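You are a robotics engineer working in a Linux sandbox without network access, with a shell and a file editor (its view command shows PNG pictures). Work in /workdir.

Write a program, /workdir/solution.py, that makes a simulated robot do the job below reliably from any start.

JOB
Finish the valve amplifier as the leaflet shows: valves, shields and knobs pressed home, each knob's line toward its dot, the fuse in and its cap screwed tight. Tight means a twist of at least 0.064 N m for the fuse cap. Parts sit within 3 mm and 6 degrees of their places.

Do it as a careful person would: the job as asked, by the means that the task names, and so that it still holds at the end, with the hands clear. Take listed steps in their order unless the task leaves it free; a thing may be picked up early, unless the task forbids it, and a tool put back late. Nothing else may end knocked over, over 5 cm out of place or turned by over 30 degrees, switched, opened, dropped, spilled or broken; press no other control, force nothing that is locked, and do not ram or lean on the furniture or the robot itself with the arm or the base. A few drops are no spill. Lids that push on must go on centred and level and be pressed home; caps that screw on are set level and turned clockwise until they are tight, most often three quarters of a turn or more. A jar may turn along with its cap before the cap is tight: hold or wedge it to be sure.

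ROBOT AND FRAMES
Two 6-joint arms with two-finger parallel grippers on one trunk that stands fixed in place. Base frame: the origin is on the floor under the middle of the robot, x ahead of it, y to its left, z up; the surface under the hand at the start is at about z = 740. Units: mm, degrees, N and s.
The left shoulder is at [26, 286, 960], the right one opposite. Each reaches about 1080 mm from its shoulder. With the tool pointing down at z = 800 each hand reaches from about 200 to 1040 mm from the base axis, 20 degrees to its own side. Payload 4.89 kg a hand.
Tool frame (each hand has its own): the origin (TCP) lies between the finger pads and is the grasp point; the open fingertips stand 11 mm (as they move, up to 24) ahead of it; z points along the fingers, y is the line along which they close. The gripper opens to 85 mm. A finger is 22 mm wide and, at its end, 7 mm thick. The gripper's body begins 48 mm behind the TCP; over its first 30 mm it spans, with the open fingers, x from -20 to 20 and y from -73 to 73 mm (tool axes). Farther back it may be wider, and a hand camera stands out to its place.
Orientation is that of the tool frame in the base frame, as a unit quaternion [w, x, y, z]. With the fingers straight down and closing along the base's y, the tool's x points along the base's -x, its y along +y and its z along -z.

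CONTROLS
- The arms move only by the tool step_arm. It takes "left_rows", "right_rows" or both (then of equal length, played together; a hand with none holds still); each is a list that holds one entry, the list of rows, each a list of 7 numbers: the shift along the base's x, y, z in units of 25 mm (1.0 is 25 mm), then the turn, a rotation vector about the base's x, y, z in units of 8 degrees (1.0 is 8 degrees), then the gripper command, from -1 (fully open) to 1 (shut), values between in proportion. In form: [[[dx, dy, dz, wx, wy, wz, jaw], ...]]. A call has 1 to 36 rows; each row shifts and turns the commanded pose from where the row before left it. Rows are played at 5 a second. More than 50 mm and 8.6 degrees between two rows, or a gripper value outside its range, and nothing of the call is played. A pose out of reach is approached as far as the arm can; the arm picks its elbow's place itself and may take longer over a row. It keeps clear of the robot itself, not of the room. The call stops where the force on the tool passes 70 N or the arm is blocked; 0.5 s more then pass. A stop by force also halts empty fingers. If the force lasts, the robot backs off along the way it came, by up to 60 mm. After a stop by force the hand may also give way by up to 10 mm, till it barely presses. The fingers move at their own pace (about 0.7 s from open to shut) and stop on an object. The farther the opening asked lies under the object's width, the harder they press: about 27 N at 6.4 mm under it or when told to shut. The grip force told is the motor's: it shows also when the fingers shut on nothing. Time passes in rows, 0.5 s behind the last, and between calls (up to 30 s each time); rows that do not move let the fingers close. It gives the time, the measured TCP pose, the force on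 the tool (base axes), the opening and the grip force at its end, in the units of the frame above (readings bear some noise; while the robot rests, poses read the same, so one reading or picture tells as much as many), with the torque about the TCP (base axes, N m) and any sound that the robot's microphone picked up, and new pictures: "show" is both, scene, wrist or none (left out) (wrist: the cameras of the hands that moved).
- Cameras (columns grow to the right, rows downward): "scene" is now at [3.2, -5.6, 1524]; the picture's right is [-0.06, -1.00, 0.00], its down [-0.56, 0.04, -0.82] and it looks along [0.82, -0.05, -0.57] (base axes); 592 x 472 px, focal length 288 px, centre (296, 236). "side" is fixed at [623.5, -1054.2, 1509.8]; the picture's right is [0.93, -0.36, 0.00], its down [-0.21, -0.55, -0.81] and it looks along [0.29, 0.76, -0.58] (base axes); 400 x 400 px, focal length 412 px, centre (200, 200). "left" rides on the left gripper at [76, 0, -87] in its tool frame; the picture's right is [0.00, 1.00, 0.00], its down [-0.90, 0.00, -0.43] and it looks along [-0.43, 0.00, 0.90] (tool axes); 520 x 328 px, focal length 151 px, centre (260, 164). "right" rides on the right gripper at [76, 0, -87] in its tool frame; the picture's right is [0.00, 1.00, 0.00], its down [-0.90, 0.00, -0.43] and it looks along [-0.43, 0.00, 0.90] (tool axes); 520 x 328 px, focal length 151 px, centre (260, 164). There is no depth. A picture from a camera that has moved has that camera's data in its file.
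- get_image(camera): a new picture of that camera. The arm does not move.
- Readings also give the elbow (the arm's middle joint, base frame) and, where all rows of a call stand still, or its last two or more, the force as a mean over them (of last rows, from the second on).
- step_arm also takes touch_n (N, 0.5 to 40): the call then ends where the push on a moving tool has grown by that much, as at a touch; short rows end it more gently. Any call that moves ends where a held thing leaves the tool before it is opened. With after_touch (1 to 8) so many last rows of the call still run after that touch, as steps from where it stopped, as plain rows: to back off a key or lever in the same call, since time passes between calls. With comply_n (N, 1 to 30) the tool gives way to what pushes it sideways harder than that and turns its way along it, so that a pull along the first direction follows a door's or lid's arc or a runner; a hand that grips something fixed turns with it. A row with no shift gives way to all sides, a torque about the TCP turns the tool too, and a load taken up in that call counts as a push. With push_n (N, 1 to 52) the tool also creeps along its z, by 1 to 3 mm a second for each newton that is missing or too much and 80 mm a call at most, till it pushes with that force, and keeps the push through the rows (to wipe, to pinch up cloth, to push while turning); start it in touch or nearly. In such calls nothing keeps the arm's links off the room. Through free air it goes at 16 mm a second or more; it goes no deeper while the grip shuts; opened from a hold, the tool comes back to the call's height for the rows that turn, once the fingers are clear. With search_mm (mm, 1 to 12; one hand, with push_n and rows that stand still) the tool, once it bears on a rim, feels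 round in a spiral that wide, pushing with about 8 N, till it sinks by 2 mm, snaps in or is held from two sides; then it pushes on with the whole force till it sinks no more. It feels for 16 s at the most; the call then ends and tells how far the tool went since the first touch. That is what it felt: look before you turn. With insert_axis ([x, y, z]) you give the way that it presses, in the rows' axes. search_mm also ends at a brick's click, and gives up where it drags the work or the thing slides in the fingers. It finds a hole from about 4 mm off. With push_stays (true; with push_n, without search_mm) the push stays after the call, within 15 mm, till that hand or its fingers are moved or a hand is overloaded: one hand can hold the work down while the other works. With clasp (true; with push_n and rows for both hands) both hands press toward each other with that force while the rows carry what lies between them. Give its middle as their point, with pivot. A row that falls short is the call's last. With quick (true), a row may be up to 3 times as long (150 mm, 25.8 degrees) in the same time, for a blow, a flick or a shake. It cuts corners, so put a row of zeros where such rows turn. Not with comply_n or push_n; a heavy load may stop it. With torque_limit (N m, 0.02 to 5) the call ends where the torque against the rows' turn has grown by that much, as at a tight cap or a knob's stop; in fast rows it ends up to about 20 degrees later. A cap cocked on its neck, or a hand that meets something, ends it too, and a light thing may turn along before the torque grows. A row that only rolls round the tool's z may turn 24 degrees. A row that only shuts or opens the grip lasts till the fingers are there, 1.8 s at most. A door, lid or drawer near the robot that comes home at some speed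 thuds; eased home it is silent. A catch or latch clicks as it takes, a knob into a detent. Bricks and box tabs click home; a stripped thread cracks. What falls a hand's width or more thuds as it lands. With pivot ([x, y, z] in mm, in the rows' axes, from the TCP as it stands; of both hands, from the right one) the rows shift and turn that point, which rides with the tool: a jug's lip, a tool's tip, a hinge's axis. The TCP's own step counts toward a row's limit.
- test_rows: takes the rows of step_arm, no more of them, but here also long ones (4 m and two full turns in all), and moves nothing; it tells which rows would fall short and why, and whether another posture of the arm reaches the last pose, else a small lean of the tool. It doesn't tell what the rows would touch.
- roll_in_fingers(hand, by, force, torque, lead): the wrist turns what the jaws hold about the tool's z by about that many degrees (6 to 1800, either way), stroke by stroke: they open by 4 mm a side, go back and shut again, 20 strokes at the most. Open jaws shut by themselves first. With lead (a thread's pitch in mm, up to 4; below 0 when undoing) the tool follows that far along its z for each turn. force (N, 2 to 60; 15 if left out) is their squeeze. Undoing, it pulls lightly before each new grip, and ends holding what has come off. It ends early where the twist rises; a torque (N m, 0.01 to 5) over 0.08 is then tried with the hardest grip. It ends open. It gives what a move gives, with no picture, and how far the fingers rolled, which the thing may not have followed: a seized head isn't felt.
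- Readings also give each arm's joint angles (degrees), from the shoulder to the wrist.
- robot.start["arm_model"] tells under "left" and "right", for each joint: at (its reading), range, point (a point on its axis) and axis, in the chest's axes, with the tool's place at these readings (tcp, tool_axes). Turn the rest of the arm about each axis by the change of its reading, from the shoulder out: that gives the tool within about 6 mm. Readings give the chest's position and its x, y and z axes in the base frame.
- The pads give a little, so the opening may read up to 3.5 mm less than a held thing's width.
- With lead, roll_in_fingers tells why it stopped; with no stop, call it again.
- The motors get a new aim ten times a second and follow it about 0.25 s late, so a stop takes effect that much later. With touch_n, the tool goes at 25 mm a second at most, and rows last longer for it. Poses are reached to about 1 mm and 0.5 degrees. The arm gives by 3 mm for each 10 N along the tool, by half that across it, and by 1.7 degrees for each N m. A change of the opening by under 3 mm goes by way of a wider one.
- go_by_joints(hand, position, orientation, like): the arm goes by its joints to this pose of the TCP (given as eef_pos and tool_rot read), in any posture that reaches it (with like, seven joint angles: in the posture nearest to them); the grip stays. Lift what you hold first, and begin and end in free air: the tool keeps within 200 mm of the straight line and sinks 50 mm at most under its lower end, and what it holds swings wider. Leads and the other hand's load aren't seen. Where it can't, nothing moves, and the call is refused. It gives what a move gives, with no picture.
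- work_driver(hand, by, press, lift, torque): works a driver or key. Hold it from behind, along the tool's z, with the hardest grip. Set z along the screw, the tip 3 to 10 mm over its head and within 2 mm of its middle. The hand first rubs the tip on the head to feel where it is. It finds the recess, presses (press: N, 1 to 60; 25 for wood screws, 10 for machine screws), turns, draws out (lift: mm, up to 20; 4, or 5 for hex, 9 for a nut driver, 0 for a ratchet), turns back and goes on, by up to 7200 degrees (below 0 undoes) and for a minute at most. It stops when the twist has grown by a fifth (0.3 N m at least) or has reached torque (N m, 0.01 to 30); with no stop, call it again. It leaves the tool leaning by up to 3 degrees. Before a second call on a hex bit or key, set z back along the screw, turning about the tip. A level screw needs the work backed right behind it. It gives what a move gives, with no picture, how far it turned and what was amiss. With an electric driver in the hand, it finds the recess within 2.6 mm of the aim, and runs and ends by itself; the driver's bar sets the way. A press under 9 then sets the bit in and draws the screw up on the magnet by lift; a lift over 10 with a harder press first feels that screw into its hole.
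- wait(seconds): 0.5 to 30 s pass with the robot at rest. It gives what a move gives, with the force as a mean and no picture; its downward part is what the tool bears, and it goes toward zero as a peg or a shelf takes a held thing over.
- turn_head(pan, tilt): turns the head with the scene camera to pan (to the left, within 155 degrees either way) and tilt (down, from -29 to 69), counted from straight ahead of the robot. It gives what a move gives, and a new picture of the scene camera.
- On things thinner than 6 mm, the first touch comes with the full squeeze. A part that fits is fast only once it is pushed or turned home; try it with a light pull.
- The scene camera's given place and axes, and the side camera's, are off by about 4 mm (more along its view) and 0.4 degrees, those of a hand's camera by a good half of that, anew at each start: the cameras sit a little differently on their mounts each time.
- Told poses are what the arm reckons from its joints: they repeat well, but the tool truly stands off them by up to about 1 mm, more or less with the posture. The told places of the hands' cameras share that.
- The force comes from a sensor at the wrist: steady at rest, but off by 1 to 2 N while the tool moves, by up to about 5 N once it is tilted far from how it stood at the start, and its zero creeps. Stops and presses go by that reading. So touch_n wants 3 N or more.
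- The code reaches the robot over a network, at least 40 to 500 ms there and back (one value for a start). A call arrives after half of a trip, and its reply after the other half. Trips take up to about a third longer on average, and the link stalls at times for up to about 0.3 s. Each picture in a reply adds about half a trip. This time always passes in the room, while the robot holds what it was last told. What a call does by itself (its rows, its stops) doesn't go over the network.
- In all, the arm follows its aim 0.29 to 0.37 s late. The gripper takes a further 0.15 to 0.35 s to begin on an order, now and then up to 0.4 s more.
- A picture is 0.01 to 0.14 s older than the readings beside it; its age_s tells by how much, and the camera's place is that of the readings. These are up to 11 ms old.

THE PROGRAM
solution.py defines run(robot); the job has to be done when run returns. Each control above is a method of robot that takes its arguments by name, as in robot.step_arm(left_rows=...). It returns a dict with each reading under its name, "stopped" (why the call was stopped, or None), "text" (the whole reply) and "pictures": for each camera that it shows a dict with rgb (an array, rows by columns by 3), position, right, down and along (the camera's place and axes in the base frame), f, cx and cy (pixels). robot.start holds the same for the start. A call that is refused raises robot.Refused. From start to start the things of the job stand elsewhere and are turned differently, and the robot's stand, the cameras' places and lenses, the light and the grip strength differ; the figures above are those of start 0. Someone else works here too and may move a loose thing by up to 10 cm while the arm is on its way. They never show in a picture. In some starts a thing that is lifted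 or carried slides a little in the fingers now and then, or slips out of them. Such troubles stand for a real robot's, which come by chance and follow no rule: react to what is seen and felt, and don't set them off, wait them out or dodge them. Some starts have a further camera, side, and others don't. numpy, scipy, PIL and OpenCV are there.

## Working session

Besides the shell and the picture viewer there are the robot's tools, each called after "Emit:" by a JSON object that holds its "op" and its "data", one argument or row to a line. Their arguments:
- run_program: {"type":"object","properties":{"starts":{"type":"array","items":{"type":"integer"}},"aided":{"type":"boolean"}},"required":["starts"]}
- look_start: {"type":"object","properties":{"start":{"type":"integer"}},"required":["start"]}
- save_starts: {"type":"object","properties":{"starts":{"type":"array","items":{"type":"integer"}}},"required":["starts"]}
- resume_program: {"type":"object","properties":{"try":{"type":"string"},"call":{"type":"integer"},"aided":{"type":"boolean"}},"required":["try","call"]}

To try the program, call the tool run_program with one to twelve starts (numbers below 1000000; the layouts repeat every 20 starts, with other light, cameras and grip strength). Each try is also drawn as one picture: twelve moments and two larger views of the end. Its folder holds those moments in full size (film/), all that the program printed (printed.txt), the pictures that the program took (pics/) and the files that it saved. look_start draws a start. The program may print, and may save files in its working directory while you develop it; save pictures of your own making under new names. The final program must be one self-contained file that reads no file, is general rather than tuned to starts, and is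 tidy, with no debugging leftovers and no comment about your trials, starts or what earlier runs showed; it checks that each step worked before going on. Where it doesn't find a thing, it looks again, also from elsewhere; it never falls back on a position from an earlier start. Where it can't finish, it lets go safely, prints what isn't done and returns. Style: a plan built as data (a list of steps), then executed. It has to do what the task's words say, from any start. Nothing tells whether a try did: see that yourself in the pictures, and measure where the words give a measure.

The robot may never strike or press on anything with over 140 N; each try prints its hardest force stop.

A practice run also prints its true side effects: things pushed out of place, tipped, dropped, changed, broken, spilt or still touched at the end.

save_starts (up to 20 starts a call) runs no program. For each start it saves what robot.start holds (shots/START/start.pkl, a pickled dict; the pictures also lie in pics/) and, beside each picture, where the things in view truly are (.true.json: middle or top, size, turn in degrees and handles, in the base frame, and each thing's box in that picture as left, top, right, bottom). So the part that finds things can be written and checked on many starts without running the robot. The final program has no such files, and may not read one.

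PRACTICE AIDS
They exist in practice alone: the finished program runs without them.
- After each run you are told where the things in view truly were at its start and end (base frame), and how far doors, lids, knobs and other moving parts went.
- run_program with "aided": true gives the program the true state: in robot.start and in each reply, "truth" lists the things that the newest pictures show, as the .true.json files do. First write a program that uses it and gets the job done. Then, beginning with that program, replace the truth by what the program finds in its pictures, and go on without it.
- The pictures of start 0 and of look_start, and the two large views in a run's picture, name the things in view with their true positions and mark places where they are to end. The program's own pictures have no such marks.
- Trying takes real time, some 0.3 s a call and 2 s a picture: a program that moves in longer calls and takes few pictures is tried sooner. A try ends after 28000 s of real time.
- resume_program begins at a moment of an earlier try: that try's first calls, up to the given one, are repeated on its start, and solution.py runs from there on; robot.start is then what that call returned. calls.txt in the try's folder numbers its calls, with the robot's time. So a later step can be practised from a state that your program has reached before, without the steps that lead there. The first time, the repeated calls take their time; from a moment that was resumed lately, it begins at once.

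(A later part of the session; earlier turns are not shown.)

```bash
cd /workdir && cat src/70_setup.py src/80_work.py src/90_plan.py
```

```text
# --------------------------------------------------------------------------- getting to know the bench


def find_rack(mat, views):
    yaws = mat.yaw + np.arange(-90, 90, 5)
    return match_look(views, RACK_LOOK, mat.p[2] + RACK_HEIGHT, yaws, mat.p[:2] - 560, mat.p[:2] + 560)[0]


class Workplace:
    """Both arms and what is known of the bench: moving about and looking."""

    def __init__(self, robot):
        self.robot = robot
        self.arms = [Arm(robot, "left"), Arm(robot, "right")]
        self.bench = None
        self.scan_offsets = itertools.cycle([(0, 0, 285), (-85, 90, 255), (60, -90, 255), (-130, -120, 300)])

    def move_both(self, paths, look=True):
        """Moves both arms at once, and takes a picture with each if asked."""
        length = max(map(len, paths)) + 1
        paths = [(path or [arm.pose]) for arm, path in zip(self.arms, paths)]
        paths = [path + path[-1:] * (length - len(path)) for path in paths]
        for first in range(0, length, 36):
            rows = {f"{arm.name}_rows": [arm.rows(path[first:first + 36])] for arm, path in zip(self.arms, paths)}
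            reply = self.robot.step_arm(**rows, show="wrist" if look and first + 36 >= length else "none")
            for arm, path in zip(self.arms, paths):
                arm.reply = reply
                arm.pose = arm.measured() if reply["stopped"] else path[first:first + 36][-1]
            if reply["stopped"]:
                raise Trouble(f"the arms didn't get through ({reply['stopped']})")
        return [View(reply["pictures"][arm.name], arm) for arm in self.arms
                if arm.name in reply["pictures"]] if look else []

    def park(self, arm):
        goal = Pose(np.array([440.0, 550.0 * arm.side, 1080.0]), DOWN)
        if norm(arm.pose.p - goal.p) > 5:
            arm.move(route(self.bench, arm, goal))

    def go(self, arm, goal, look=False):
        """Takes one arm to a pose, with the other one out of its way."""
        other = self.arms[arm is self.arms[0]]
        if min((pose.p[1] - other.pose.p[1]) * arm.side for pose in (arm.pose, goal)) < 430:
            self.park(other)
        return arm.move(route(self.bench, arm, goal), look)

    def look(self, arm, goal, z):
        """Goes to a pose, takes a picture and marks the parts in it, which are at about height z."""
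        view = self.go(arm, goal, look=True)
        view.marks = detect(view, z)
        return view

    def find_bench(self):
        """Finds the chassis and the rack from high up. The mat and the leaflet lie behind the chassis."""
        self.move_both([between(arm.pose, Pose(np.r_[arm.pose.p[:2], 1100], DOWN)) for arm in self.arms], False)
        views = []
        for stations in (((620, 190), (790, 190)), ((800, 450), (520, 450), (500, 190))):
            for x, y in stations:
                views += self.move_both([between(arm.pose, Pose(np.array([x, y * arm.side, 1100.0]), DOWN))
                                         for arm in self.arms])
            chassis, score = match_look(views, PLATE_LOOK, TABLE_Z + MAT_HEIGHT + PLATE_HEIGHT, range(0, 360, 5))
            if score > 0.6:
                break
        else:
            raise Trouble("the chassis wasn't found")
        chassis, _ = fit_edges(views, PLATE_EDGES, chassis)
        mat = chassis @ level((0, 30, -PLATE_HEIGHT))
        self.bench = Bench(chassis, mat, mat @ level((0, 178, -MAT_HEIGHT)), find_rack(mat, views))

    def calibrate(self, arm):
        """Measures how the camera sits on the hand, from turned and leaning views of the plate."""
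        bench, views = self.bench, []
        for yaw, lean, aside in ((-80, 0 * X, 0), (0, 24 * X, 50), (0, -20 * Y, 0), (0, -24 * X, -50), (80, 0 * X, 0)):
            target = bench.chassis.at((0, -50, 0)) + Y * (40 * arm.side + aside)
            pose = viewpoint(bench, arm, target + turn(lean) @ Z * 195, yaws=[yaw], leans=[lean])
            if pose:
                views.append(self.go(arm, pose, look=True))
        chassis, share = fit_edges(views, PLATE_EDGES, bench.chassis, (12, 8, 5, 3, 2, 1.5), mount_of=arm)
        if share < 0.75:
            arm.mount = np.zeros(6)
            raise Trouble(f"the {arm.name} camera couldn't be calibrated")
        bench.chassis = chassis

    def scan(self):
        """Pictures of the whole bench, taken by both hands side by side, from other places each time."""
        bench, views = self.bench, []
        middle = bench.mat.p + next(self.scan_offsets)
        for arm in self.arms:
            self.go(arm, viewpoint(bench, arm, middle + (-215, 280 * arm.side - 180, 0), yaws=[0]) or arm.pose)
            arm.opening = FULL_OPENING
        for row, x in enumerate((-215, -45, 125)):
            for y in (-180, 0, 180)[::-1 if row % 2 else 1]:
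                goals = [viewpoint(bench, arm, middle + (x, y + 280 * arm.side, 0), yaws=[0]) for arm in self.arms]
                views += self.move_both([route(bench, arm, goal) if goal else [arm.pose]
                                         for arm, goal in zip(self.arms, goals)])
        for view in views:
            view.marks = detect(view, bench.mat.p[2] + 25)
        return views

    def refit_chassis(self, views, reaches=(4, 2.5, 1.5)):
        """Measures the chassis' place anew if the views show it well. Returns how well they did."""
        bench = self.bench
        pose, share = fit_edges(views, PLATE_EDGES, bench.chassis, reaches, solids=bench.obstacles()[2:])
        if share > 0.65:
            bench.place_chassis(pose)
        return share

    def refit_bench(self, views):
        bench = self.bench
        if self.refit_chassis(views) < 0.4:
            found, score = match_look(views, PLATE_LOOK, bench.chassis.p[2], range(0, 360, 5))
            if score > 0.5:
                bench.place_chassis(found)
                self.refit_chassis(views, (8, 5, 3, 2, 1.5))
        bench.rack = find_rack(bench.mat, views)
        for name, edges, offsets in (("mat", MAT_EDGES, [0]), ("rack", RACK_EDGES, [0]),
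                                     ("leaflet", LEAFLET_EDGES, range(-50, 51, 10))):
            pose, share = max((fit_edges(views, edges, getattr(bench, name) @ level(X * by), (6, 3, 1.5))
                               for by in offsets), key=lambda fit: fit[1])
            if share > 0.3:
                setattr(bench, name, pose)

    def survey(self):
        """Finds everything on the bench; looks again from elsewhere while parts are missing."""
        bench, views = self.bench, []
        for _ in range(2):
            views += self.scan()
            self.refit_bench(views)
            update_parts(bench, views)
            if all(sum(part.kind is kind for part in bench.parts) >= kind.count for kind in KINDS):
                break
        for part in bench.loose():
            if part in bench.parts and (not part.upright or part.trust < 0.4):
                self.inspect(self.arms[int(part.middle[1] < 0)], part)

    def views_of(self, arm, part, z, offsets):
        """Pictures of a part with the camera at height z and at these level offsets from it."""
        views = []
        for offset in sorted(offsets, key=lambda offset: offset @ (part.middle - arm.pose.p)):
            pose = viewpoint(self.bench, arm, np.r_[part.middle[:2], z] + offset, part)
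            if pose:
                views.append(self.look(arm, pose, part.middle[2]))
        return views

    def inspect(self, arm, part):
        """Measures a loose part and its neighbours anew: from over the tallest things, and then, if it
        doesn't stand, closely and from both ends."""
        views = self.views_of(arm, part, CROSSING_Z + 117, (-55 * Y, 55 * Y))
        if not views:
            return views
        update_parts(self.bench, views, part)
        if part in self.bench.parts and not part.upright:
            along = unit(part.pose.axis * (1, 1, 0)) * (60 + part.kind.length / 3)
            views += self.views_of(arm, part, part.summit + 135, (-along, 0 * X, along))
            update_parts(self.bench, views, part)
        return views


# -------------------------------------------------------------------------------- doing the work


class Fitter(Workplace):
    """Handles the parts."""

    def open_for(self, arm, part, grip):
        """The opening with which the fingers pass the part and all around it."""
        return Scene(self.bench, part, part.seat).stance(arm, part.pose, grip)[1]

    def close_on(self, arm, part, grip):
        """From over a part, comes down and shuts the fingers. If they don't get it, opens and goes back up."""
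        pose, opening = part.pose @ grip, arm.opening
        arm.move(between(arm.pose, hover_over(part, pose)))
        if arm.lower_to(pose) < 3:
            arm.set_opening(0)
            if arm.holds(part.kind):
                return True
            arm.set_opening(opening)
        arm.rise_to(hover_over(part, pose).p[2])
        part.failures, part.missed = part.failures + 1, (*part.missed, pose.R)
        return False

    def pick_up(self, move, views):
        """Takes a part, unless a last look shows that it isn't where the views had it."""
        arm, part = move.arm, move.part
        arm.opening, before = self.open_for(arm, part, move.grip), replace(part)
        view = self.look(arm, hover_over(part, part.pose @ move.grip), part.middle[2])
        if evidence(part, [view]) < 0.08 * sightings(self.bench, part, [view]) and part.failures < 2:
            part.failures += 1
            return False
        update_parts(self.bench, views + [view], part)
        if part not in self.bench.parts or part.upright != before.upright or norm(part.ends - before.ends) > 12:
            return False
        if self.open_for(arm, part, move.grip) is None or abs(roll_between(before.pose, part.pose)) > 25:
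            part.pose = before.pose
        if not self.close_on(arm, part, move.grip):
            return False
        arm.load = Load(part, part.pose.inverse() @ arm.pose)
        arm.rise_to(hover_over(part, arm.pose).p[2])
        return True

    def let_go(self, arm, pose, seat=None):
        """Opens the fingers on the part, which is now at a pose, and rises clear of it. Returns a picture."""
        (part, grip), arm.load = arm.load, None
        part.pose, part.seat, part.failures, part.missed = pose, seat, 0, ()
        arm.set_opening(self.open_for(arm, part, grip) or 2 * part.kind.radius + 5)
        if not part.upright:
            part.pose = lying(*part.ends)
        elif part.kind is not KNOB:
            part.pose = level(pose.p)
        view = arm.rise_to(hover_over(part, arm.pose).p[2], look=True)
        view.marks = detect(view, part.middle[2])
        return view

    def set_down(self, arm, goal):
        place = goal @ arm.load.grip
        self.go(arm, place.shifted(Z * 28))
        arm.lower_to(place.shifted(-Z * 7), slow=14)
        self.let_go(arm, goal)

    def put_away(self, arm):
        """Sets a held part down on a free spot, standing if the grip allows it."""
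        part, grip = arm.load
        scene, spots = Scene(self.bench, part), free_spots(self.bench, part)
        for goal in [*map(level, spots), *(laid(part.kind, spot, way) for spot in spots for way in (0, 90, 180, 270))]:
            if costs := scene.costs(arm, goal, grip):
                return self.set_down(arm, goal @ spun(min(costs, key=costs.get)))
        raise Trouble(f"there is no place to put the {part.kind.name} down")

    def press(self, arm, force, search):
        """Presses straight down, feeling for a hole. Returns whether something snapped home."""
        arm.play([arm.pose] * 5, push_n=force, search_mm=search, insert_axis=[0, 0, -1])
        return arm.heard("snap")

    def insert(self, move):
        """Brings the held part over its seat, feels it in and presses it home."""
        arm, kind, seat = move.arm, move.part.kind, move.seat

        def home():
            return level(self.bench.seat_pose(seat).p, move.goal.yaw)

        def place(height):
            return (home() @ arm.load.grip).shifted(Z * height)

        depth = kind.entry - kind.home
        if self.refit_chassis([self.go(arm, place(depth + 22), look=True)]) < 0.2:
            raise Trouble("the chassis isn't where it was")
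        for search in (4, 6, 8):
            arm.move(between(arm.pose, place(depth + 22)))
            arm.lower_to(place(depth + 3), slow=0)
            snapped = self.press(arm, kind.push, search)
            arm.check_load()
            miss = arm.pose.p - place(0).p
            if snapped or (miss[2] < min(depth / 2, 6) and norm(miss[:2]) < 6):
                break
            arm.rise_to(place(depth + 22).p[2])
        else:
            raise Trouble(f"the {seat.name} doesn't go in")
        view = self.let_go(arm, home(), seat)
        self.confirm(arm, move.part, view)
        if kind.snaps and not snapped:
            self.press_top(move.part)

    def confirm(self, arm, part, view):
        """Checks in the pictures that a part sits in its seat."""
        if evidence(part, [view]) < 0.3:
            views = self.views_of(arm, part, part.summit + 135, (-55 * Y, 55 * Y))
            self.refit_chassis(views)
            if evidence(part, views) < 0.2:
                self.bench.parts.remove(part)
                raise Trouble(f"the {part.seat.name} isn't in its place")

    def press_top(self, part):
        """Presses a fitted part home with the shut fingers, and checks its height."""
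        move = top_grip(self.bench, self.arms, part)
        arm, top = move.arm, Pose(part.ends[1] + Z * fingertip(0), (part.pose @ move.grip).R)
        self.go(arm, top.shifted(Z * 30))
        arm.set_opening(0)
        arm.lower_to(top.shifted(-Z * 4), slow=14)
        arm.play([arm.pose] * 8, push_n=part.kind.push)
        height, snapped = arm.pose.p[2] - top.p[2], arm.heard("snap")
        arm.rise_to(top.p[2] + 30)
        if not snapped and abs(height) > 3:
            self.bench.parts.remove(part)
            raise Trouble(f"the {part.seat.name} stands {height:.0f} mm off its height")

    def carry(self, choose):
        """Looks at the part of the next carry and, if the carry is still the best, makes it. Returns
        whether there was one."""
        move, seen = choose(), {}
        while move and move.part not in seen and len(seen) < 5:
            seen[move.part] = self.inspect(move.arm, move.part)
            move = choose()
        if move and move.part in seen and self.pick_up(move, seen[move.part]):
            if move.seat:
                self.insert(move)
            else:
                self.set_down(move.arm, move.goal)
        return move is not None

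    def make_room(self):
        for _ in range(6):
            if not self.carry(lambda: rescue(self.bench, self.arms)):
                return

    def fit(self, seat):
        for _ in range(8):
            if not self.bench.fitted(seat):
                self.carry(lambda: next_move(self.bench, self.arms, seat))
        if not self.bench.fitted(seat):
            raise Trouble(f"the {seat.kind.name} couldn't be picked up")

    def grip_fitted(self, part, twists):
        """Shuts a hand on a fitted part, with room to turn it through these twists."""
        move = top_grip(self.bench, self.arms, part, twists)
        arm = move.arm
        self.go(arm, hover_over(part, part.pose @ move.grip))
        arm.set_opening(self.open_for(arm, part, move.grip))
        self.refit_chassis([arm.move([arm.pose], look=True)])
        if not self.close_on(arm, part, move.grip):
            raise Trouble(f"the {part.seat.name} couldn't be gripped")
        return arm

    def screw_tight(self, seat):
        """Turns the cap clockwise till the twist rises, and checks that it ran down its thread first."""
        cap = self.bench.fitted(seat)
        arm = self.grip_fitted(cap, (-60, -30, 0, 30, 60))
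        rolled, tight = 0.0, False
        while not tight and rolled < 2500:
            arm.reply = self.robot.roll_in_fingers(hand=arm.name, by=540, force=15, torque=CAP_TORQUE, lead=CAP_PITCH)
            rolled += abs(arm.reply["fingers rolled"])
            tight = "torque asked for" in (arm.reply["stopped"] or "")
            if arm.reply["stopped"] and not tight:
                break
        arm.pose, arm.opening = arm.measured(), arm.reading("opening")
        cap.pose = self.bench.chassis @ level((seat.x, seat.y, CAP_TIGHT_FOOT))
        arm.rise_to(hover_over(cap, arm.pose).p[2])
        if not tight or rolled < 270:
            raise Trouble(f"the cap isn't tight after {rolled:.0f} degrees")

    def point_at_dot(self, seat):
        """Turns a knob till the pictures show its line toward its dot."""
        knob = self.bench.fitted(seat)
        arm = min(self.arms, key=lambda arm: norm(arm.pose.p - knob.middle))
        for _ in range(4):
            views = self.views_of(arm, knob, knob.summit + 125, (-30 * Y, 30 * Y))
            self.refit_chassis(views)
            knob.pose = level(knob.pose.p, line_yaw(self.bench, knob, views))
            miss = wrap(self.bench.chassis.yaw - knob.pose.yaw)
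            if abs(miss) < 2.5:
                return
            twist = np.clip(miss, -70, 70)
            arm = self.grip_fitted(knob, (0, twist / 2, twist))
            arm.load = Load(knob, knob.pose.inverse() @ arm.pose)
            turned = knob.pose @ spun(twist)
            arm.move(between(arm.pose, turned @ arm.load.grip, degrees=4))
            self.let_go(arm, turned, seat)
        raise Trouble(f"the {seat.name} is {miss:.0f} degrees off its dot")

    def free_hands(self):
        """Puts down what a hand still holds, and lifts both hands over everything."""
        for arm in self.arms:
            arm.pose = arm.measured()
            if arm.load and arm.load.part.seat is None and arm.holds(arm.load.part.kind):
                arm.rise_to(max(arm.pose.p[2], self.bench.chassis.p[2] + 60))
                self.put_away(arm)
            elif arm.load and arm.load.part.seat is None:
                self.bench.parts.remove(arm.load.part)
            arm.load = None
            arm.set_opening(max(arm.opening, arm.reading("opening") + 6))
            arm.move(between(arm.pose, pulled_in(arm, arm.pose.shifted(Z * max(940 - arm.pose.p[2], 0))), 20))

    def clear_hands(self):
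        for arm in sorted(self.arms, key=lambda arm: -arm.pose.p[1] * arm.side):
            self.park(arm)


# ------------------------------------------------------------------------------------ the plan

ATTEMPTS = 5


class Step(NamedTuple):
    goal: str
    action: Callable
    arguments: tuple = ()


def build_plan(fitter):
    plan = [Step("find the chassis", fitter.find_bench),
            *(Step(f"calibrate the {arm.name} camera", fitter.calibrate, (arm,)) for arm in fitter.arms),
            Step("find the parts", fitter.survey),
            Step("move parts that would get hemmed in", fitter.make_room)]
    for seat in SEATS:
        plan.append(Step(f"fit the {seat.name}", fitter.fit, (seat,)))
        if seat.kind is CAP:
            plan.append(Step("screw the fuse cap tight", fitter.screw_tight, (seat,)))
        if seat.kind is KNOB:
            plan.append(Step(f"turn the {seat.name} to its dot", fitter.point_at_dot, (seat,)))
    return plan + [Step("take the hands clear", fitter.clear_hands)]


def worked(robot, step):
    try:
        step.action(*step.arguments)
        return True
    except (Trouble, robot.Refused) as trouble:
        print(f"Couldn't {step.goal}: {trouble}.")
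        return False


def run(robot):
    fitter = Fitter(robot)
    plan = build_plan(fitter)
    let_go, look_again = Step("let go", fitter.free_hands), Step("look again", fitter.survey)
    for index, step in enumerate(plan):
        for _ in range(ATTEMPTS):
            if worked(robot, step):
                break
            if fitter.bench and worked(robot, let_go) and fitter.bench.parts:
                worked(robot, look_again)
        else:
            if fitter.bench:
                worked(robot, plan[-1])
            print("Not done:", "; ".join(step.goal for step in plan[index:]))
            return
    print("The amplifier is finished.")
```

```bash
cd /workdir && cat tools/base.py tools/mkdata.py tools/train.py tools/pack.py dev_log.py dev_main.py dev_mess.py build.sh mess.sh
```

```text
import pickle,glob,types,sys,os,time
os.chdir('/workdir')
_src=''.join(open(f).read() for f in sorted(glob.glob('src/*.py')))+open('dev_log.py').read()
open('/tmp/all_src.py','w').write(_src)
exec(compile(_src,'/tmp/all_src.py','exec'))
def load(run,decode=True):
    log=pickle.load(open(run+'/log.pkl','rb')); ex=pickle.load(open(run+'/extra.pkl','rb'))
    for l in log:
        if decode and l['pic']['rgb'] is None: l['pic']['rgb']=cv2.imdecode(l['pic']['jpg'],1)
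    return log,ex
class FakeArm:
    def __init__(s,name,mount=None): s.name=name; s.mount=np.zeros(6) if mount is None else mount.copy()
    reading=Arm.reading; measured=Arm.measured
def fake_arms(mounts=None,run=None):
    return {n:FakeArm(n,mounts[run,n] if mounts else None) for n in('left','right')}
def view_of(l,arms):
    a=arms[l['cam']]; a.reply=l['read']; return View(l['pic'],a)
def true_chassis(log):
    for l in log:
        for t in l['truth'] or []:
            if t['name']=='amplifier chassis': return level((*t['centre'][:2],794),t['yaw'])
def sheet(ims,cols,path='v/a.png'):
    h=max(i.shape[0] for i in ims); w=max(i.shape[1] for i in ims)
    rows=(len(ims)+cols-1)//cols; out=np.zeros((rows*h,cols*w,3),np.uint8)
    for k,i in enumerate(ims): out[k//cols*h:k//cols*h+i.shape[0],k%cols*w:k%cols*w+i.shape[1]]=np.clip(i,0,255)
    cv2.imwrite(path,out[...,::-1])
STATIC=sorted(glob.glob('runs/009_*')+glob.glob('runs/010_*')+glob.glob('runs/011_*'),key=lambda r:int(r.split('start')[1]))
HEAD={(975,177):-3,(931,211):-1,(547,-157):179,(770,209):-90,(568,268):178,(571,-222):-179,(658,-400):97,(494,398):184,(755,-357):92,(734,-460):-88,(835,-286):-12,(941,-295):0,
(505,89):181,(547,-149):180,(712,-446):-88,(748,116):-89,(820,341):52,(881,223):-1,(788,-428):-105,(639,450):92,(954,-230):182,(934,-165):-5,(480,-167):178,(677,-357):-69}
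def part_of(t,extra={}):
    k=BYNAME[t['name']]; c=np.array(t['centre']); h=t['yaw']-90; known=t['tilt']<3 or t['tilt']>177
    for (x,y),v in {**HEAD,**extra}.items():
        if np.hypot(x-c[0],y-c[1])<4 and not known: h=v; known=True
    R=turn(Z*h)@turn(Y*t['tilt']) if t['tilt'] else turn(Z*t['yaw'])
    if t['tilt']==0:
        for z in (740,749,753,759):
            if abs(c[2]-k.length/2-z)<1.1: c[2]=z+k.length/2
    p=Part(k,Pose(c-R[:,2]*k.length/2,R)); p.known=known; p.yaw=t['yaw']; return p
def true_parts(log):
    seen={}
    for l in log:
        for t in l['truth']:
            if t['name'] in BYNAME:
                key=next((k for k in seen if k[0]==t['name'] and norm(np.subtract(k[1],t['centre']))<5),(t['name'],tuple(t['centre'])))
                seen.setdefault(key,t)
    return [part_of(t) for t in seen.values()]
"""run folders -> data/NAME.pkl : jpeg, camera, keypoints (channel, xyz, visible)"""
exec(open('/workdir/tools/base.py').read())
HEAD={(975,177):-3,(931,211):-1,(547,-157):179,(770,209):-90,(568,268):178,(571,-222):-179,(658,-400):97,(494,398):184,(755,-357):-88,(734,-460):-88,(835,-286):-12,(941,-295):0,
(505,89):181,(547,-149):180,(712,-446):-88,(748,116):-89,(820,341):52,(881,223):-1,(788,-428):-105,(639,450):92,(954,-230):2,(934,-165):-5,(480,-167):178,(677,-357):-69}
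def part_of(t,extra={}):
    k=BYNAME[t['name']]; c=np.array(t['centre']); h=t['yaw']-90; known=t['tilt']<3 or t['tilt']>177
    for (x,y),v in {**HEAD,**extra}.items():
        if np.hypot(x-c[0],y-c[1])<4 and not known: h=v; known=True
    ax=turn(Z*h)@turn(Y*t['tilt'])@Z
    if t['tilt']==0:
        for z in (740,749,753,759):
            if abs(c[2]-k.length/2-z)<1.1: c[2]=z+k.length/2
    p=Part(k,Pose(c-ax*k.length/2,swing(Z,ax))); p.known=known; p.yaw=t['yaw']; return p
def hidden(C,point,solids,hand):
    ray=C+np.linspace(.03,.97,int(norm(point-C)/4))[:,None]*(point-C)
    if any(s.gap(ray).min()<0 for s in solids): return True
    d=unit(point-C); v=hand[:,:3]-C; t=v@d
    return bool(((norm(v-t[:,None]*d,axis=1)<hand[:,3]+2.5)&(t>25)&(t<norm(point-C)+3)).any())
def record(l,mount,parts,bench,off):
    v=View(l['pic'],types.SimpleNamespace(mount=mount)); C=v.camera.p; n=l['cam']
    w,x,y,z=l['read'][n+'_tool_rot']; tool=Pose(np.array(l['read'][n+'_eef_pos']),Rotation.from_quat([x,y,z,w]).as_matrix())
    hs=hand_shape(round(min(85,l['read'][n+'_opening']))); hand=carried(tool,hs[hs[:,0]<50])
    fixed=[Box(bench['chassis'],(-165,-95,-45),(165,95,-1)),Box(bench['chassis'],(-162,28,0),(-102,88,55)),Box(bench['chassis'],(102,28,0),(162,88,55)),
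           Box(bench['leaflet']@Pose(np.zeros(3),turn(-X*27)),(-210,-1,0),(210,6,295))]
    kp=[]
    for p in parts:
        others=[Rod(q.pose,q.kind.length,q.kind.radius-1) for q in parts if q is not p]
        for e in (0,1):
            pt=p.pose.at(Z*p.kind.length*e); probe=p.pose.at(Z*(p.kind.length if e else min(12,p.kind.length/2)))
            if not (abs(v.project(pt)-v.centre)<v.centre+30).all() or v.camera.local(pt)[2]<20: continue
            inside=bool((abs(v.project(pt)-v.centre)<v.centre-2).all())
            kp.append((KINDS.index(p.kind)*2+e,*(pt+off),p.known and inside and not hidden(C,probe,fixed+others,hand),p.tilt,*(p.middle+off)))
    jpg=cv2.imencode('.jpg',l['pic']['rgb'],[cv2.IMWRITE_JPEG_QUALITY,97,cv2.IMWRITE_JPEG_SAMPLING_FACTOR,cv2.IMWRITE_JPEG_SAMPLING_FACTOR_444])[1]
    return dict(jpg=jpg,C=C,R=v.camera.R,f=v.focal,c=v.centre,kp=np.array(kp,float).reshape(-1,9),tag=l['tag'])
def static(run):
    log,ex=load(run); ch=true_chassis(log); bench={k:Pose(*v) for k,v in ex['bench'].items()}; bench['chassis']=ch
    arms=fake_arms(); off={}
    for n,arm in arms.items():
        vs=[View(l['pic'],arm) for l in log if l['tag']=='cal' and l['cam']==n]
        c,sh=fit_edges(vs,PLATE_EDGES,ch,(12,8,5,3,2,1.5),free_z=True,mount_of=arm); off[n]=(c.p-ch.p)*(.6,.6,1)
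    seen={}
    for l in log:
        for t in l['truth']:
            if t['name'] in BYNAME:
                key=next((k for k in seen if k[0]==t['name'] and norm(np.subtract(k[1],t['centre']))<5),(t['name'],tuple(t['centre'])))
                seen.setdefault(key,[]).append((l['call'],t))
    out=[]
    for l in log:
        parts=[]
        for key,h in seen.items():
            p=part_of(min(h,key=lambda e:abs(e[0]-l['call']))[1])
            if sum(k[0]==key[0] for k in seen)>p.kind.count and not h[0][0]<=l['call']<=h[-1][0]: p.known=False
            parts.append(p)
        out.append(record(l,arms[l['cam']].mount,parts,bench,off[l['cam']]))
    return out
if __name__=='__main__':
    for run in STATIC:
        d=static(run); pickle.dump(d,open('data/'+run[5:]+'.pkl','wb')); print(run,len(d),sum(len(r['kp']) for r in d),int(sum(r['kp'][:,4].sum() for r in d)),end='; ')
"""python3 train.py OUT STEPS [INIT] [LR]; two worker processes"""
import os; os.environ['OPENBLAS_NUM_THREADS']='1'
import sys,glob,pickle,time,numpy as np,cv2,multiprocessing as mp
from scipy.linalg.blas import sgemm
cv2.setNumThreads(0); F=np.float32
A,B,C=24,32,40
SHAPES=dict(a1=(9,14,A),a2=(9,A,A),b1=(9,A,B),b2=(9,B,B),c1=(9,B,C),c2=(9,C,C),c3=(9,C,C),u1=(1,C,4*B),d=(9,B,B),u2=(1,B,4*A),e=(9,A,A),out=(1,A,14))
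def conv(x,w,b,dil=1,relu=True):
    n,h,wd,c=x.shape
    if len(w)==1:
        y=(x.reshape(-1,c)@w[0]+b).reshape(n,h,wd,-1); return y,(x,None,0)
    H,W=h+dil,wd+dil; m=dil*W+dil; M=n*H*W
    buf=np.zeros((M+2*m,c),F); buf[m:m+M].reshape(n,H,W,c)[:,:h,:wd]=x
    y=np.empty((M,w.shape[2]),F); y[:]=b
    for k in range(9):
        o=m+(k//3-1)*dil*W+(k%3-1)*dil
        sgemm(1.,w[k].T,buf[o:o+M].T,1.,y.T,overwrite_c=1)
    y=np.maximum(y.reshape(n,H,W,-1)[:,:h,:wd],0)
    return y,(buf,y,dil)
def back(g,w,cache,need=True):
    buf,y,dil=cache; n,h,wd,co=g.shape
    if y is None:
        g2=g.reshape(-1,co); return (g2@w[0].T).reshape(n,h,wd,-1),(buf.reshape(len(g2),-1).T@g2)[None],np.ones(len(g2),F)@g2
    H,W=h+dil,wd+dil; m=dil*W+dil; M=n*H*W
    gb=np.zeros((M+2*m,co),F); G=gb[m:m+M]; np.multiply(g,y>0,out=G.reshape(n,H,W,co)[:,:h,:wd])
    gw=np.empty_like(w); gx=np.zeros((M,w.shape[1]),F) if need else None
    for k in range(9):
        o=(k//3-1)*dil*W+(k%3-1)*dil
        gw[k]=buf[m+o:m+o+M].T@G
        if need: sgemm(1.,np.ascontiguousarray(w[k].T).T,gb[m-o:m-o+M].T,1.,gx.T,overwrite_c=1)
    return (gx.reshape(n,H,W,-1)[:,:h,:wd] if need else None),gw,np.ones(M,F)@G
def pool(x): return np.maximum(np.maximum(x[:,::2,::2],x[:,1::2,::2]),np.maximum(x[:,::2,1::2],x[:,1::2,1::2]))
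def unpool(g,x,p):
    n,h,w,c=g.shape; return ((x.reshape(n,h,2,w,2,c)==p[:,:,None,:,None])*g[:,:,None,:,None]).reshape(x.shape)
def spread(x): n,h,w,c=x.shape; return x.reshape(n,h,w,2,2,c//4).transpose(0,1,3,2,4,5).reshape(n,2*h,2*w,c//4)
def fold(x): n,h,w,c=x.shape; return x.reshape(n,h//2,2,w//2,2,c).transpose(0,1,3,2,4,5).reshape(n,h//2,w//2,4*c)
def forward(P,x):
    K={}
    def L(n,x,d=1): y,K[n]=conv(x,P[n],P[n+'_b'],d); return y
    a=L('a2',L('a1',x)); pa=pool(a); b=L('b2',L('b1',pa)); pb=pool(b); c=L('c1',pb); c=c+L('c2',c,2); c=c+L('c3',c,4)
    d=L('d',b+spread(L('u1',c))); e=L('e',a+spread(L('u2',d))); K['x']=(a,pa,b,pb)
    return L('out',e),K
def backward(P,K,g):
    G={}; a,pa,b,pb=K['x']
    def L(n,g,need=True): gx,G[n],G[n+'_b']=back(g,P[n],K[n],need); return gx
    ga=L('e',L('out',g)); gb=L('d',L('u2',fold(ga))); gc=L('u1',fold(gb)); gc=gc+L('c3',gc); gc=gc+L('c2',gc)
    gb=gb+unpool(L('c1',gc),b,pb); ga=ga+unpool(L('b1',L('b2',gb)),a,pa); L('a1',L('a2',ga),False)
    return G
N=112
GX,GY=np.meshgrid(np.arange(N//2)*2+.5-(N-1)/2,np.arange(N//2)*2+.5-(N-1)/2); GX=GX.astype(F); GY=GY.astype(F)
def crop(r,img,rng,centre,z0):
    s=np.exp(rng.uniform(np.log(1.0),np.log(1.35))); a=rng.uniform(0,2*np.pi); fl=rng.choice([-1,1])
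    E=np.array([[np.cos(a),np.sin(a)],[-fl*np.sin(a),fl*np.cos(a)]]); Cc=r['C']; H=Cc[2]-z0
    o=centre-(N-1)/2*s*(E[0]+E[1])
    Km=np.array([[r['f'],0,r['c'][0]],[0,r['f'],r['c'][1]],[0,0,1]])
    Hm=Km@r['R'].T@np.array([[*(s*E[0]),0],[*(s*E[1]),0],[*(o-Cc[:2]),-H]]).T
    if min((Hm@[x,y,1])[2] for x in(0,N) for y in(0,N))<8: return None
    im=cv2.warpPerspective(img,Hm,(N,N),flags=cv2.INTER_CUBIC|cv2.WARP_INVERSE_MAP,borderValue=(128,128,128)).astype(F)
    im=np.maximum(im,1)/F(255)
    g=im.mean(2,keepdims=True); im=np.maximum(g+(im-g)*F(rng.uniform(.75,1.25)),F(.002))
    im=im**F(np.exp(rng.normal()*.15))*np.exp(rng.normal()*.17+rng.normal(size=3)*.06).astype(F)
    if rng.random()<.3: im=cv2.GaussianBlur(im,(0,0),rng.uniform(.4,1.1))
    if rng.random()<.4: im+=cv2.resize(rng.standard_normal((80,80,3),F),(N,N))*F(rng.uniform(0,.03))
    im=(np.clip(im,0,1)-F(.45))*F(3)
    u=E@(centre-Cc[:2])/H
    x=np.concatenate([fold(im[None])[0],(GX*F(s/H)+F(u[0]))[...,None],(GY*F(s/H)+F(u[1]))[...,None]],2)
    T=np.zeros((N//2,N//2,14),F); Wt=np.ones_like(T)
    for k in r['kp']:
        if Cc[2]-k[3]<15: continue
        q=E@(Cc[:2]+(k[1:3]-Cc[:2])*H/(Cc[2]-k[3])-centre)/s
        if abs(q).max()>N/2+25: continue
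        d2=(GX-F(q[0]))**2+(GY-F(q[1]))**2; ch=int(k[0])
        if k[4]==1 and abs(q).max()<N/2-3: np.maximum(T[...,ch],np.exp(-d2/F(2*2.4**2)),out=T[...,ch])
        else: Wt[d2<(10**2 if k[4]>=0 else 45**2),ch//2*2:ch//2*2+2]=0
    Wt[T>.05]=1
    return x,T,Wt
def load():
    D=[]
    for f in sorted(glob.glob('/workdir/data/*.pkl')):
        if not any(h in f for h in os.environ.get('HOLD','@').split(',')): D+=pickle.load(open(f,'rb'))
    for r in D:
        k=r['kp']; d=k[:,1:4]-r['C']; tan=np.hypot(d[:,0],d[:,1])/np.maximum(-d[:,2],1); kind=k[:,0]//2
        r['w']=(k[:,4]==1)*(tan<1.6)*(np.linalg.norm(d,axis=1)<500)*np.where(k[:,5]>10,3,1)*np.array([1,1.3,.7,1,.8,1.5,2])[kind.astype(int)]*np.where(np.linalg.norm(d,axis=1)<230,2.,1)
    return D
def batches(D,rng,n):
    pw=np.array([r['w'].sum()+2 for r in D]); pw/=pw.sum(); pool_=[]
    while True:
        while len(pool_)<60:
            r=D[rng.choice(len(D),p=pw)]; img=cv2.imdecode(r['jpg'],1)
            for _ in range(3):
                Cc=r['C']
                if rng.random()<.75 and r['w'].sum()>0:
                    k=r['kp'][rng.choice(len(r['w']),p=r['w']/r['w'].sum())]; z0=min((k[8] if rng.random()<.6 else 772)+rng.uniform(-15,15),Cc[2]-50)
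                    if Cc[2]-k[3]<25: continue
                    c=Cc[:2]+(k[1:3]-Cc[:2])*(Cc[2]-z0)/(Cc[2]-k[3])+rng.uniform(-42,42,2)
                else:
                    z0=min(rng.uniform(755,830),Cc[2]-50); d=r['R']@[(rng.uniform(0,520)-r['c'][0])/r['f'],(rng.uniform(0,230)-r['c'][1])/r['f'],1]
                    if -d[2]<.6*np.hypot(d[0],d[1]): continue
                    c=Cc[:2]+d[:2]*(Cc[2]-z0)/-d[2]
                s=crop(r,img,rng,c,z0)
                if s: pool_.append(s)
        out=[pool_.pop(rng.integers(len(pool_))) for _ in range(n)]
        yield [np.stack(v) for v in zip(*out)]
def ortho(G):
    X=G/(np.linalg.norm(G)+1e-9); t=X.shape[0]>X.shape[1]; X=X.T if t else X
    for _ in range(5): A_=X@X.T; X=3.4445*X+(-4.775*A_+2.0315*A_@A_)@X
    return X.T if t else X
def quant(w,levels):
    s=np.abs(w).max((0,1),keepdims=True)/levels; return (np.round(w/s)*s).astype(F)
def work(rank,shared,bar,out,steps,init,lr0,D):
    rng=np.random.default_rng(0); P={}
    for n,s in SHAPES.items():
        P[n]=(rng.standard_normal(s)*np.sqrt(2/(s[0]*s[1]))*(.3 if n in('c2','c3','u1','u2','out') else 1)).astype(F); P[n+'_b']=np.zeros(s[2],F)
    P['out_b']-=7
    if init: P=pickle.load(open(init,'rb'))
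    names=list(P); sz=np.cumsum([0]+[P[n].size for n in names]); S=np.frombuffer(shared,F).reshape(2,2,-1)
    m={n:0*P[n] for n in P}; v={n:0*P[n] for n in P}; gen=batches(D,np.random.default_rng([rank,int(time.time())]),8); t0=time.time(); acc=[]; gn=None
    for it in range(1,steps+1):
        G=None; data=next(gen)
        for i in range(0,8,4):
            x,T,Wt=(d[i:i+4] for d in data)
            z,K=forward(P,x); p=1/(1+np.exp(-np.clip(z,-25,25))); g=(p-T)*Wt*(1+T)
            acc.append((float((g*(p-T)).sum()),float((T*T*(1+T)).sum())))
            g=backward(P,K,g); G=g if G is None else {n:G[n]+g[n] for n in g}
        S[it%2,rank,:sz[-1]]=np.concatenate([G[n].ravel() for n in names]); bar.wait(); tot=S[it%2].sum(0)
        nr=float(np.linalg.norm(tot)); gn=nr if gn is None else .98*gn+.02*min(nr,3*gn); tot*=F(min(1,2*gn/nr))
        lr=lr0*min(1,it/100)*min(1,(1-it/steps)/.7+.01)
        for i,n in enumerate(names):
            g=tot[sz[i]:sz[i+1]].reshape(P[n].shape)
            if n.endswith('_b') or n=='out':
                m[n]=.9*m[n]+.1*g; v[n]=.99*v[n]+.01*g*g; P[n]-=F(lr*.4)*m[n]/(np.sqrt(v[n]/(1-.99**it))+1e-8)
            else:
                m[n]=.95*m[n]+g; u=ortho((g+.95*m[n]).reshape(-1,g.shape[2])).reshape(g.shape)
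                P[n]*=F(1-lr*.012); P[n]-=F(lr*max(1,g.shape[2]/g.shape[0]/g.shape[1])**.5)*u
        if rank==0 and (it%250==0 or it==20):
            a=np.sum(acc,0); acc=[]; print(it,'rel %.3f'%(a[0]/a[1]),'%.0fs'%(time.time()-t0),flush=True); pickle.dump(P,open(out,'wb'))
    if rank==0: pickle.dump(P,open(out,'wb'))
if __name__=='__main__':
    D=load(); n=sum(int(np.prod(s))+s[2] for s in SHAPES.values()); print(len(D),n,flush=True)
< truncated lines 244-252 >
...)/126).astype(np.float16)
    out+=s.tobytes()+P[n+'_b'].astype(np.float16).tobytes()+np.round(w/s.astype(np.float32)).astype(np.int8).tobytes()
t=base64.b85encode(lzma.compress(out,filters=[dict(id=lzma.FILTER_LZMA2,preset=9|lzma.PRESET_EXTREME,lc=0,lp=0,pb=0,nice_len=8)])).decode()
open('/workdir/src/99_weights.py','w').write('# The detector\'s weights: for each layer its scales, biases and whole-number kernel, compressed.\nWEIGHTS = """\n'+'\n'.join(t[i:i+118] for i in range(0,len(t),118))+'\n"""\n')
print(len(t))
import pickle, time as _time, traceback
class Logged:
    """Development only: records pictures, replies and truth."""
    def __init__(s, robot):
        s._r = robot; s.start = robot.start; s.Refused = robot.Refused; s.log = []; s.calls = []; s.n = 0; s.tag = ''; s.t = 0; s.truth = robot.start.get('truth'); s.notes = []; s.f = None
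    def note(s, *a): s.notes.append('%d %.0f ' % (s.n, s.t) + ' '.join(str(np.round(x, 1)) if isinstance(x, (np.ndarray, float, np.floating)) else str(x) for x in a))
    def __getattr__(s, name):
        f = getattr(s._r, name)
        def call(**kw):
            r = f(**kw); s.n += 1; s.t = r.get('time', s.t)
            read = {k: v for k, v in r.items() if k not in ('pictures', 'truth', 'text')}
            extra = [l[:150] for l in r['text'].split('\n') if l and not l.startswith(('left_', 'right_', 'time', 'chest', 'head', 'left joints', 'right joints', 'stops so far', 'hardest press'))]
            s.calls.append((s.n, name, s.tag, {k: v for k, v in kw.items() if 'rows' not in k}, read, extra))
            if extra: s.note('   ', name, extra)
            for cam, p in (r.get('pictures') or {}).items():
                s.truth = r.get('truth')
                if cam in ('left', 'right'):
                    s.log.append(dict(tag=s.tag, cam=cam, call=s.n, pic=dict(p, rgb=None, jpg=cv2.imencode('.jpg', p['rgb'], [cv2.IMWRITE_JPEG_QUALITY, 96, cv2.IMWRITE_JPEG_SAMPLING_FACTOR, cv2.IMWRITE_JPEG_SAMPLING_FACTOR_444])[1]), truth=r.get('truth'), read=read, state=s.state()))
            return r
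        return call
    def state(s):
        f = s.f
        if not f or not f.bench: return None
        b = f.bench; held = {id(a.load.part): (a.name, tuple(a.load.grip)) for a in f.arms if a.load}
        return dict(bench={n: tuple(getattr(b, n)) for n in ('chassis', 'mat', 'rack', 'leaflet')}, mounts={a.name: a.mount.copy() for a in f.arms},
                    parts=[(KINDS.index(p.kind), tuple(p.pose), p.seat and p.seat.name, held.get(id(p)), p.trust) for p in b.parts])
    def save(s, **extra):
        pickle.dump(s.log, open('log.pkl', 'wb')); pickle.dump(dict(extra, calls=s.calls, state=s.state()), open('extra.pkl', 'wb')); open('notes.txt', 'w').write('\n'.join(s.notes) + '\n')
BYNAME = {k.name: k for k in KINDS}; BYNAME['amplifier fuse'] = FUSE
HEAD={(975,177):-3,(931,211):-1,(547,-157):179,(770,209):-90,(568,268):178,(571,-222):-179,(658,-400):97,(494,398):184,(755,-357):92,(734,-460):-88,(835,-286):-12,(941,-295):0,
(505,89):181,(547,-149):180,(712,-446):-88,(748,116):-89,(820,341):52,(881,223):-1,(788,-428):-105,(639,450):92,(954,-230):182,(934,-165):-5,(480,-167):178,(677,-357):-69}
_run = run
def _err(robot, part):
    c = [t for t in robot.truth or [] if BYNAME.get(t['name']) is part.kind]
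    if not c: return 'no truth'
    t = min(c, key=lambda t: norm(t['centre'] - part.middle))
    return 'err %s tilt %.0f/%.0f' % ((part.middle - t['centre']).round(1), part.tilt, t['tilt']) + (' yaw %.1f' % wrap(part.pose.yaw - t['yaw']) if part.kind is KNOB and part.upright else '')
def _wrap(robot, name, before=None, after=None, tag=True):
    f = getattr(Fitter, name)
    def g(self, *a, **k):
        robot.f = self; old = robot.tag
        if tag: robot.tag = name
        if before: robot.note(name, *before(self, *a))
        try:
            r = f(self, *a, **k)
        except Exception as e:
            robot.note(name, 'RAISED', repr(e)); raise
        finally: robot.tag = old
        if after: robot.note(name, '->', *after(self, r, *a))
        return r
    setattr(Fitter, name, g)
def _mv(m): return (m.arm.name, m.part.kind.name, m.part.middle, 'tilt', m.part.tilt, 'pitch', angle_between(-m.grip.axis, Z), 'cost', m.cost, m.seat.name if m.seat else m.goal.p)
def run(robot):
    robot = Logged(robot); t0 = _time.time()
    _wrap(robot, 'find_bench'); _wrap(robot, 'scan'); _wrap(robot, 'calibrate', after=lambda s, r, a: (a.name, a.mount.round(2), s.bench.chassis.p, s.bench.chassis.yaw))
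    _wrap(robot, 'survey', after=lambda s, r: (len(s.bench.parts), [(p.kind.name, p.middle.round().tolist(), round(p.tilt), round(p.trust, 2)) for p in s.bench.loose() if p.trust < .45 or not p.upright], s.bench.leaflet.p))
    _wrap(robot, 'inspect', after=lambda s, r, a, p: (p.kind.name, p in s.bench.parts, 'trust', round(p.trust, 2), _err(robot, p)))
    _wrap(robot, 'pick_up', before=lambda s, m, v: _mv(m), after=lambda s, r, m, v: (r, m.arm.reading('opening')))
    _wrap(robot, 'close_on', before=lambda s, a, p, g: (_err(robot, p), 'open', a.opening), after=lambda s, r, a, p, g: (r, a.reading('opening')), tag=False)
    _wrap(robot, 'set_down'); _wrap(robot, 'insert'); _wrap(robot, 'screw_tight'); _wrap(robot, 'press_top', before=lambda s, p: ()); _wrap(robot, 'free_hands', before=lambda s: ())
    _wrap(robot, 'point_at_dot', after=lambda s, r, seat: (_err(robot, s.bench.fitted(seat)), wrap(s.bench.fitted(seat).pose.yaw - s.bench.chassis.yaw)))
    _wrap(robot, 'press', after=lambda s, r, a, *x: (r, 'foot', s.bench.chassis.local((a.pose @ a.load.grip.inverse()).p)), tag=False)
    _wrap(robot, 'let_go', after=lambda s, r, *x: ())
    _wrap(robot, 'refit_chassis', after=lambda s, r, *x: ('share', round(r, 2), s.bench.chassis.p, round(s.bench.chassis.yaw, 2)), tag=False)
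    if TRUSTING == 2:
        global update_parts
        real = update_parts
        def update_parts(bench, views, target=None):
            real(bench, views, target)
            for t in {tuple(t['centre']): t for l in robot.log[-len(views):] for t in l['truth'] or [] if t['name'] in BYNAME and t['tilt'] > 2}.values():
                c, k = np.array(t['centre']), BYNAME[t['name']]
                h = [v for (x, y), v in HEAD.items() if np.hypot(x - c[0], y - c[1]) < 4]
                if not h or (target and norm(target.middle - c) > 100): continue
                ax = turn(Z * h[0]) @ turn(Y * t['tilt']) @ Z; true = Part(k, lying(c - ax * k.length / 2, c + ax * k.length / 2))
                near = [p for p in bench.loose() if norm(p.middle - c) < 25]
                if len(near) == 1 and near[0].kind is k and norm(near[0].ends - true.ends, axis=1).max() < 4: continue
                robot.note('ORACLE', k.name, c, [(p.kind.name, norm(p.ends - true.ends, axis=1).round(1)) for p in near])
                keep = next((p for p in near + [target] if p and p.kind is k and norm(p.middle - c) < 25), true); keep.pose = true.pose; keep.trust = .6
                bench.parts = [p for p in bench.parts if p not in near and p is not keep] + [keep]
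    if TRUSTING:
        def confirm(self, arm, part, view):
            views = self.views_of(arm, part, part.summit + 135, (-55 * Y, 55 * Y))
            robot.note('confirm', evidence(part, [view]), views and evidence(part, views), _err(robot, part))
        Fitter.confirm = confirm
    _wrap(robot, 'confirm', before=lambda s, a, p, v: ('evidence', round(evidence(p, [v]), 2), _err(robot, p)))
    global ATTEMPTS
    if TRUSTING: ATTEMPTS = 2
    try: _run(robot)
    except Exception: robot.note(traceback.format_exc()); print(traceback.format_exc()[-600:])
    finally:
        robot.save(); print('t %.0f calls %d pics %d real %.0f' % (robot.t, robot.n, len(robot.log), _time.time() - t0))
MINUTES = 30
def run(robot):
    robot = Logged(robot); t0 = _time.time(); f = robot.f = Fitter(robot); placed = []
    rng = np.random.default_rng(int(abs(robot.start['left_eef_pos'][0] * 1000 + robot.start['pictures']['left']['rgb'].sum())))
    global detect
    detect = lambda view, z: None
    def sync():
        b = f.bench; T = [t for t in robot.truth or [] if t['name'] in BYNAME]; free = [p for p in b.parts if not any(a.load and a.load.part is p for a in f.arms)]
        pairs = sorted(((norm(p.middle - t['centre']), i, j) for i, t in enumerate(T) for j, p in enumerate(b.parts) if p.kind is BYNAME[t['name']]))
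        ut, up = set(), set()
        def setpose(p, t, h):
            c = np.array(t['centre']); ax = turn(Z * h) @ turn(Y * t['tilt']) @ Z
            p.pose = level(c - Z * p.kind.length / 2) if t['tilt'] < 2 else lying(c - ax * p.kind.length / 2, c + ax * p.kind.length / 2)
        for d, i, j in pairs:
            if i in ut or j in up or (d > 150 and sum(q.kind is b.parts[j].kind for q in b.parts) < b.parts[j].kind.count) or (d > 5 and sum(q.kind is b.parts[j].kind for q in b.parts) < b.parts[j].kind.count): continue
            ut.add(i); up.add(j); p, t = b.parts[j], T[i]
            if p in free and (d > 1.5 or abs(p.tilt - t['tilt']) > 2):
                h = heading(p.pose.axis)
                if abs(p.tilt - t['tilt']) > 30 and 3 < t['tilt'] < 177: p.failures = 9
                if d > 8:
                    dy = wrap(t['yaw'] - getattr(p, 'yaw', t['yaw']))
                    h = h + dy if abs(wrap(2 * dy)) > 30 and d > 25 else min((t['yaw'] + 90, t['yaw'] - 90), key=lambda x: abs(wrap(x - h)))
                setpose(p, t, h)
            p.yaw = t['yaw']
        for i, t in enumerate(T):
            if i not in ut and sum(q.kind is BYNAME[t['name']] for q in b.parts) < BYNAME[t['name']].count:
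                p = Part(BYNAME[t['name']], None); setpose(p, t, t['yaw'] - 90); p.failures = 9 * (t['tilt'] > 2); b.parts.append(p)
    def shots(arm, centre, count):
        b = f.bench; poses = []
        for _ in range(count * 8):
            h = rng.choice([rng.uniform(120, 170), rng.uniform(170, 300)], p=[.6, .4]); a = rng.uniform(0, 360)
            place = centre + Z * h + turn(Z * a) @ X * h * .85 * rng.random() ** .6
            pose = camera_pose(place, wrap(arm.pose.yaw + 180) * .5 + rng.uniform(-70, 70), rng.choice([0, 0, -18, -35]) * Y + rng.normal() * 5 * X)
            if len(poses) < count and arm.posture(pose) and pose.p[1] * arm.side > -280 and in_sight(pose, centre[None], np.zeros((0, 16))) and path_room(b, arm, pose, [pose]) > 16: poses.append(pose)
        robot.tag = 'shot'
        while poses:
            pose = poses.pop(int(np.argmin([norm(p.p - arm.pose.p) + 5 * norm(turn_vector(p.R @ arm.pose.R.T)) for p in poses])))
            f.go(arm, pose, look=True); sync()
    def goals(part):
        b, k = f.bench, part.kind; solids = np.array([s for s in b.obstacles(part)[2:]]); u = rng.random()
        how = 'lay' if part.upright and u < (.6 if k in (FUSE, SMALL) else 1) or part.tilt > 170 else 'stand' if part.upright else 'flip' if k in (KNOB, CAP, SHIELD) and u < .45 else 'lay' if u < .85 else 'stand'
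        n = 0
        for _ in range(300):
            v = rng.random()
            spot = b.mat.at((rng.uniform(-480, 480), rng.uniform(-330, 190), 0)) if v < .85 else b.chassis.at((rng.uniform(-140, 140), rng.uniform(-75, 20), 0))
            if rng.random() < .2: spot = b.mat.at((rng.uniform(-400, 400), rng.choice([-165, 165]) + rng.normal() * 15, 0))
            way = rng.uniform(0, 360); reach = turn(Z * way) @ X * k.length / 2 * (how == 'lay')
            floors = [b.floor_z(spot + reach * s + o) for s in (-1, 0, 1) for o in ring(0, 0, 0, k.radius, 4)[:, :3]]
            if max(floors) - min(floors) > (10 if how == 'lay' else 0): continue
            spot[2] = max(floors)
            g = laid(k, spot, way) if how == 'lay' else level(spot) if how == 'stand' else level(spot + Z * k.length) @ Pose(np.zeros(3), turn(Y * 180))
            if clearance(carried(g, k.shape), solids) < 5 or norm(spot[:2] - (60, 420 * np.sign(spot[1]))) > 880: continue
            yield g; n += 1
            if n > 4: return
    def shuffle():
        b = f.bench; c = [p for p in b.parts if p.failures < 2]
        w = np.array([{POWER: 2, RECTIFIER: 3, SMALL: .7, SHIELD: 1.6, KNOB: 1.4, CAP: 2.5, FUSE: 2.5}[p.kind] * (1 if p.upright else .6) for p in c])
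        part = c[rng.choice(len(c), p=w / w.sum())]; G = list(goals(part))
        if not G: return None
        t = angle_between(G[0].axis, Z); H = holds(part.kind, (0, 15) if t < 1 and part.upright else (120, 128) if max(t, part.tilt) > 170 else (45, 60) if min(t, part.tilt) < 1 else (75, 90, 105))
        arm = f.arms[int(part.middle[1] < 0)]
        move = transfer(b, [arm], part, G, [H[i] for i in rng.permutation(len(H))[:4]])
        if not move: part.failures += .4; return None
        robot.tag = 'pick'; arm.opening = f.open_for(arm, part, move.grip); before = part.middle
        f.go(arm, hover_over(part, part.pose @ move.grip), look=True); sync()
        if norm(part.middle - before) > 5 or not f.close_on(arm, part, move.grip): return None
        arm.load = Load(part, part.pose.inverse() @ arm.pose); arm.rise_to(hover_over(part, arm.pose).p[2])
        place = move.goal @ arm.load.grip; robot.tag = 'held'; f.go(arm, place.shifted(Z * 28), look=rng.random() < .3)
        arm.lower_to(place.shifted(-Z * 5), slow=10); robot.tag = 'letgo'
        part.__dict__.pop('yaw', None); placed.append((robot.n, KINDS.index(part.kind), tuple(move.goal))); f.let_go(arm, move.goal); sync()
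        robot.note('placed', part.kind.name, part.middle, 'tilt', t, _err(robot, part))
        return arm, part
    try:
        robot.tag = 'find_bench'; f.find_bench(); robot.tag = 'calibrate'
        for arm in f.arms: f.calibrate(arm)
        both = f.move_both
        def move_both(paths, look=True):
            r = both(paths, look); sync(); return r
        f.move_both = move_both; robot.tag = 'scan'; f.refit_bench(f.scan()); n = 0
        while _time.time() - t0 < MINUTES * 60:
            try:
                r = shuffle()
                if r:
                    n += 1; shots(r[0], r[1].middle, 7)
                    if n % 7 == 0: robot.tag = 'scan'; f.scan()
            except (Trouble, robot.Refused) as e:
                robot.note('trouble', e)
                try: f.free_hands()
                except Trouble: break
        robot.tag = 'scan'; f.scan()
    except Exception: robot.note(traceback.format_exc()); print(traceback.format_exc()[-400:])
    finally:
        robot.save(placed=placed); print('t %.0f calls %d pics %d placed %d real %.0f' % (robot.t, robot.n, len(robot.log), len(placed), _time.time() - t0))
#!/bin/sh
# build.sh [dev [TRUSTING]] : src -> solution.py
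cd /workdir; cat src/*.py > solution.py
[ "$1" = dev ] && { echo "TRUSTING = ${2:-0}"; cat dev_log.py dev_main.py; } >> solution.py
python3 -m py_compile solution.py && wc -l solution.py
#!/bin/sh
cd /workdir; ./build.sh dev 0 >/dev/null; sed "s/^MINUTES.*/MINUTES = $1/" dev_mess.py >> solution.py; python3 -m py_compile solution.py
```

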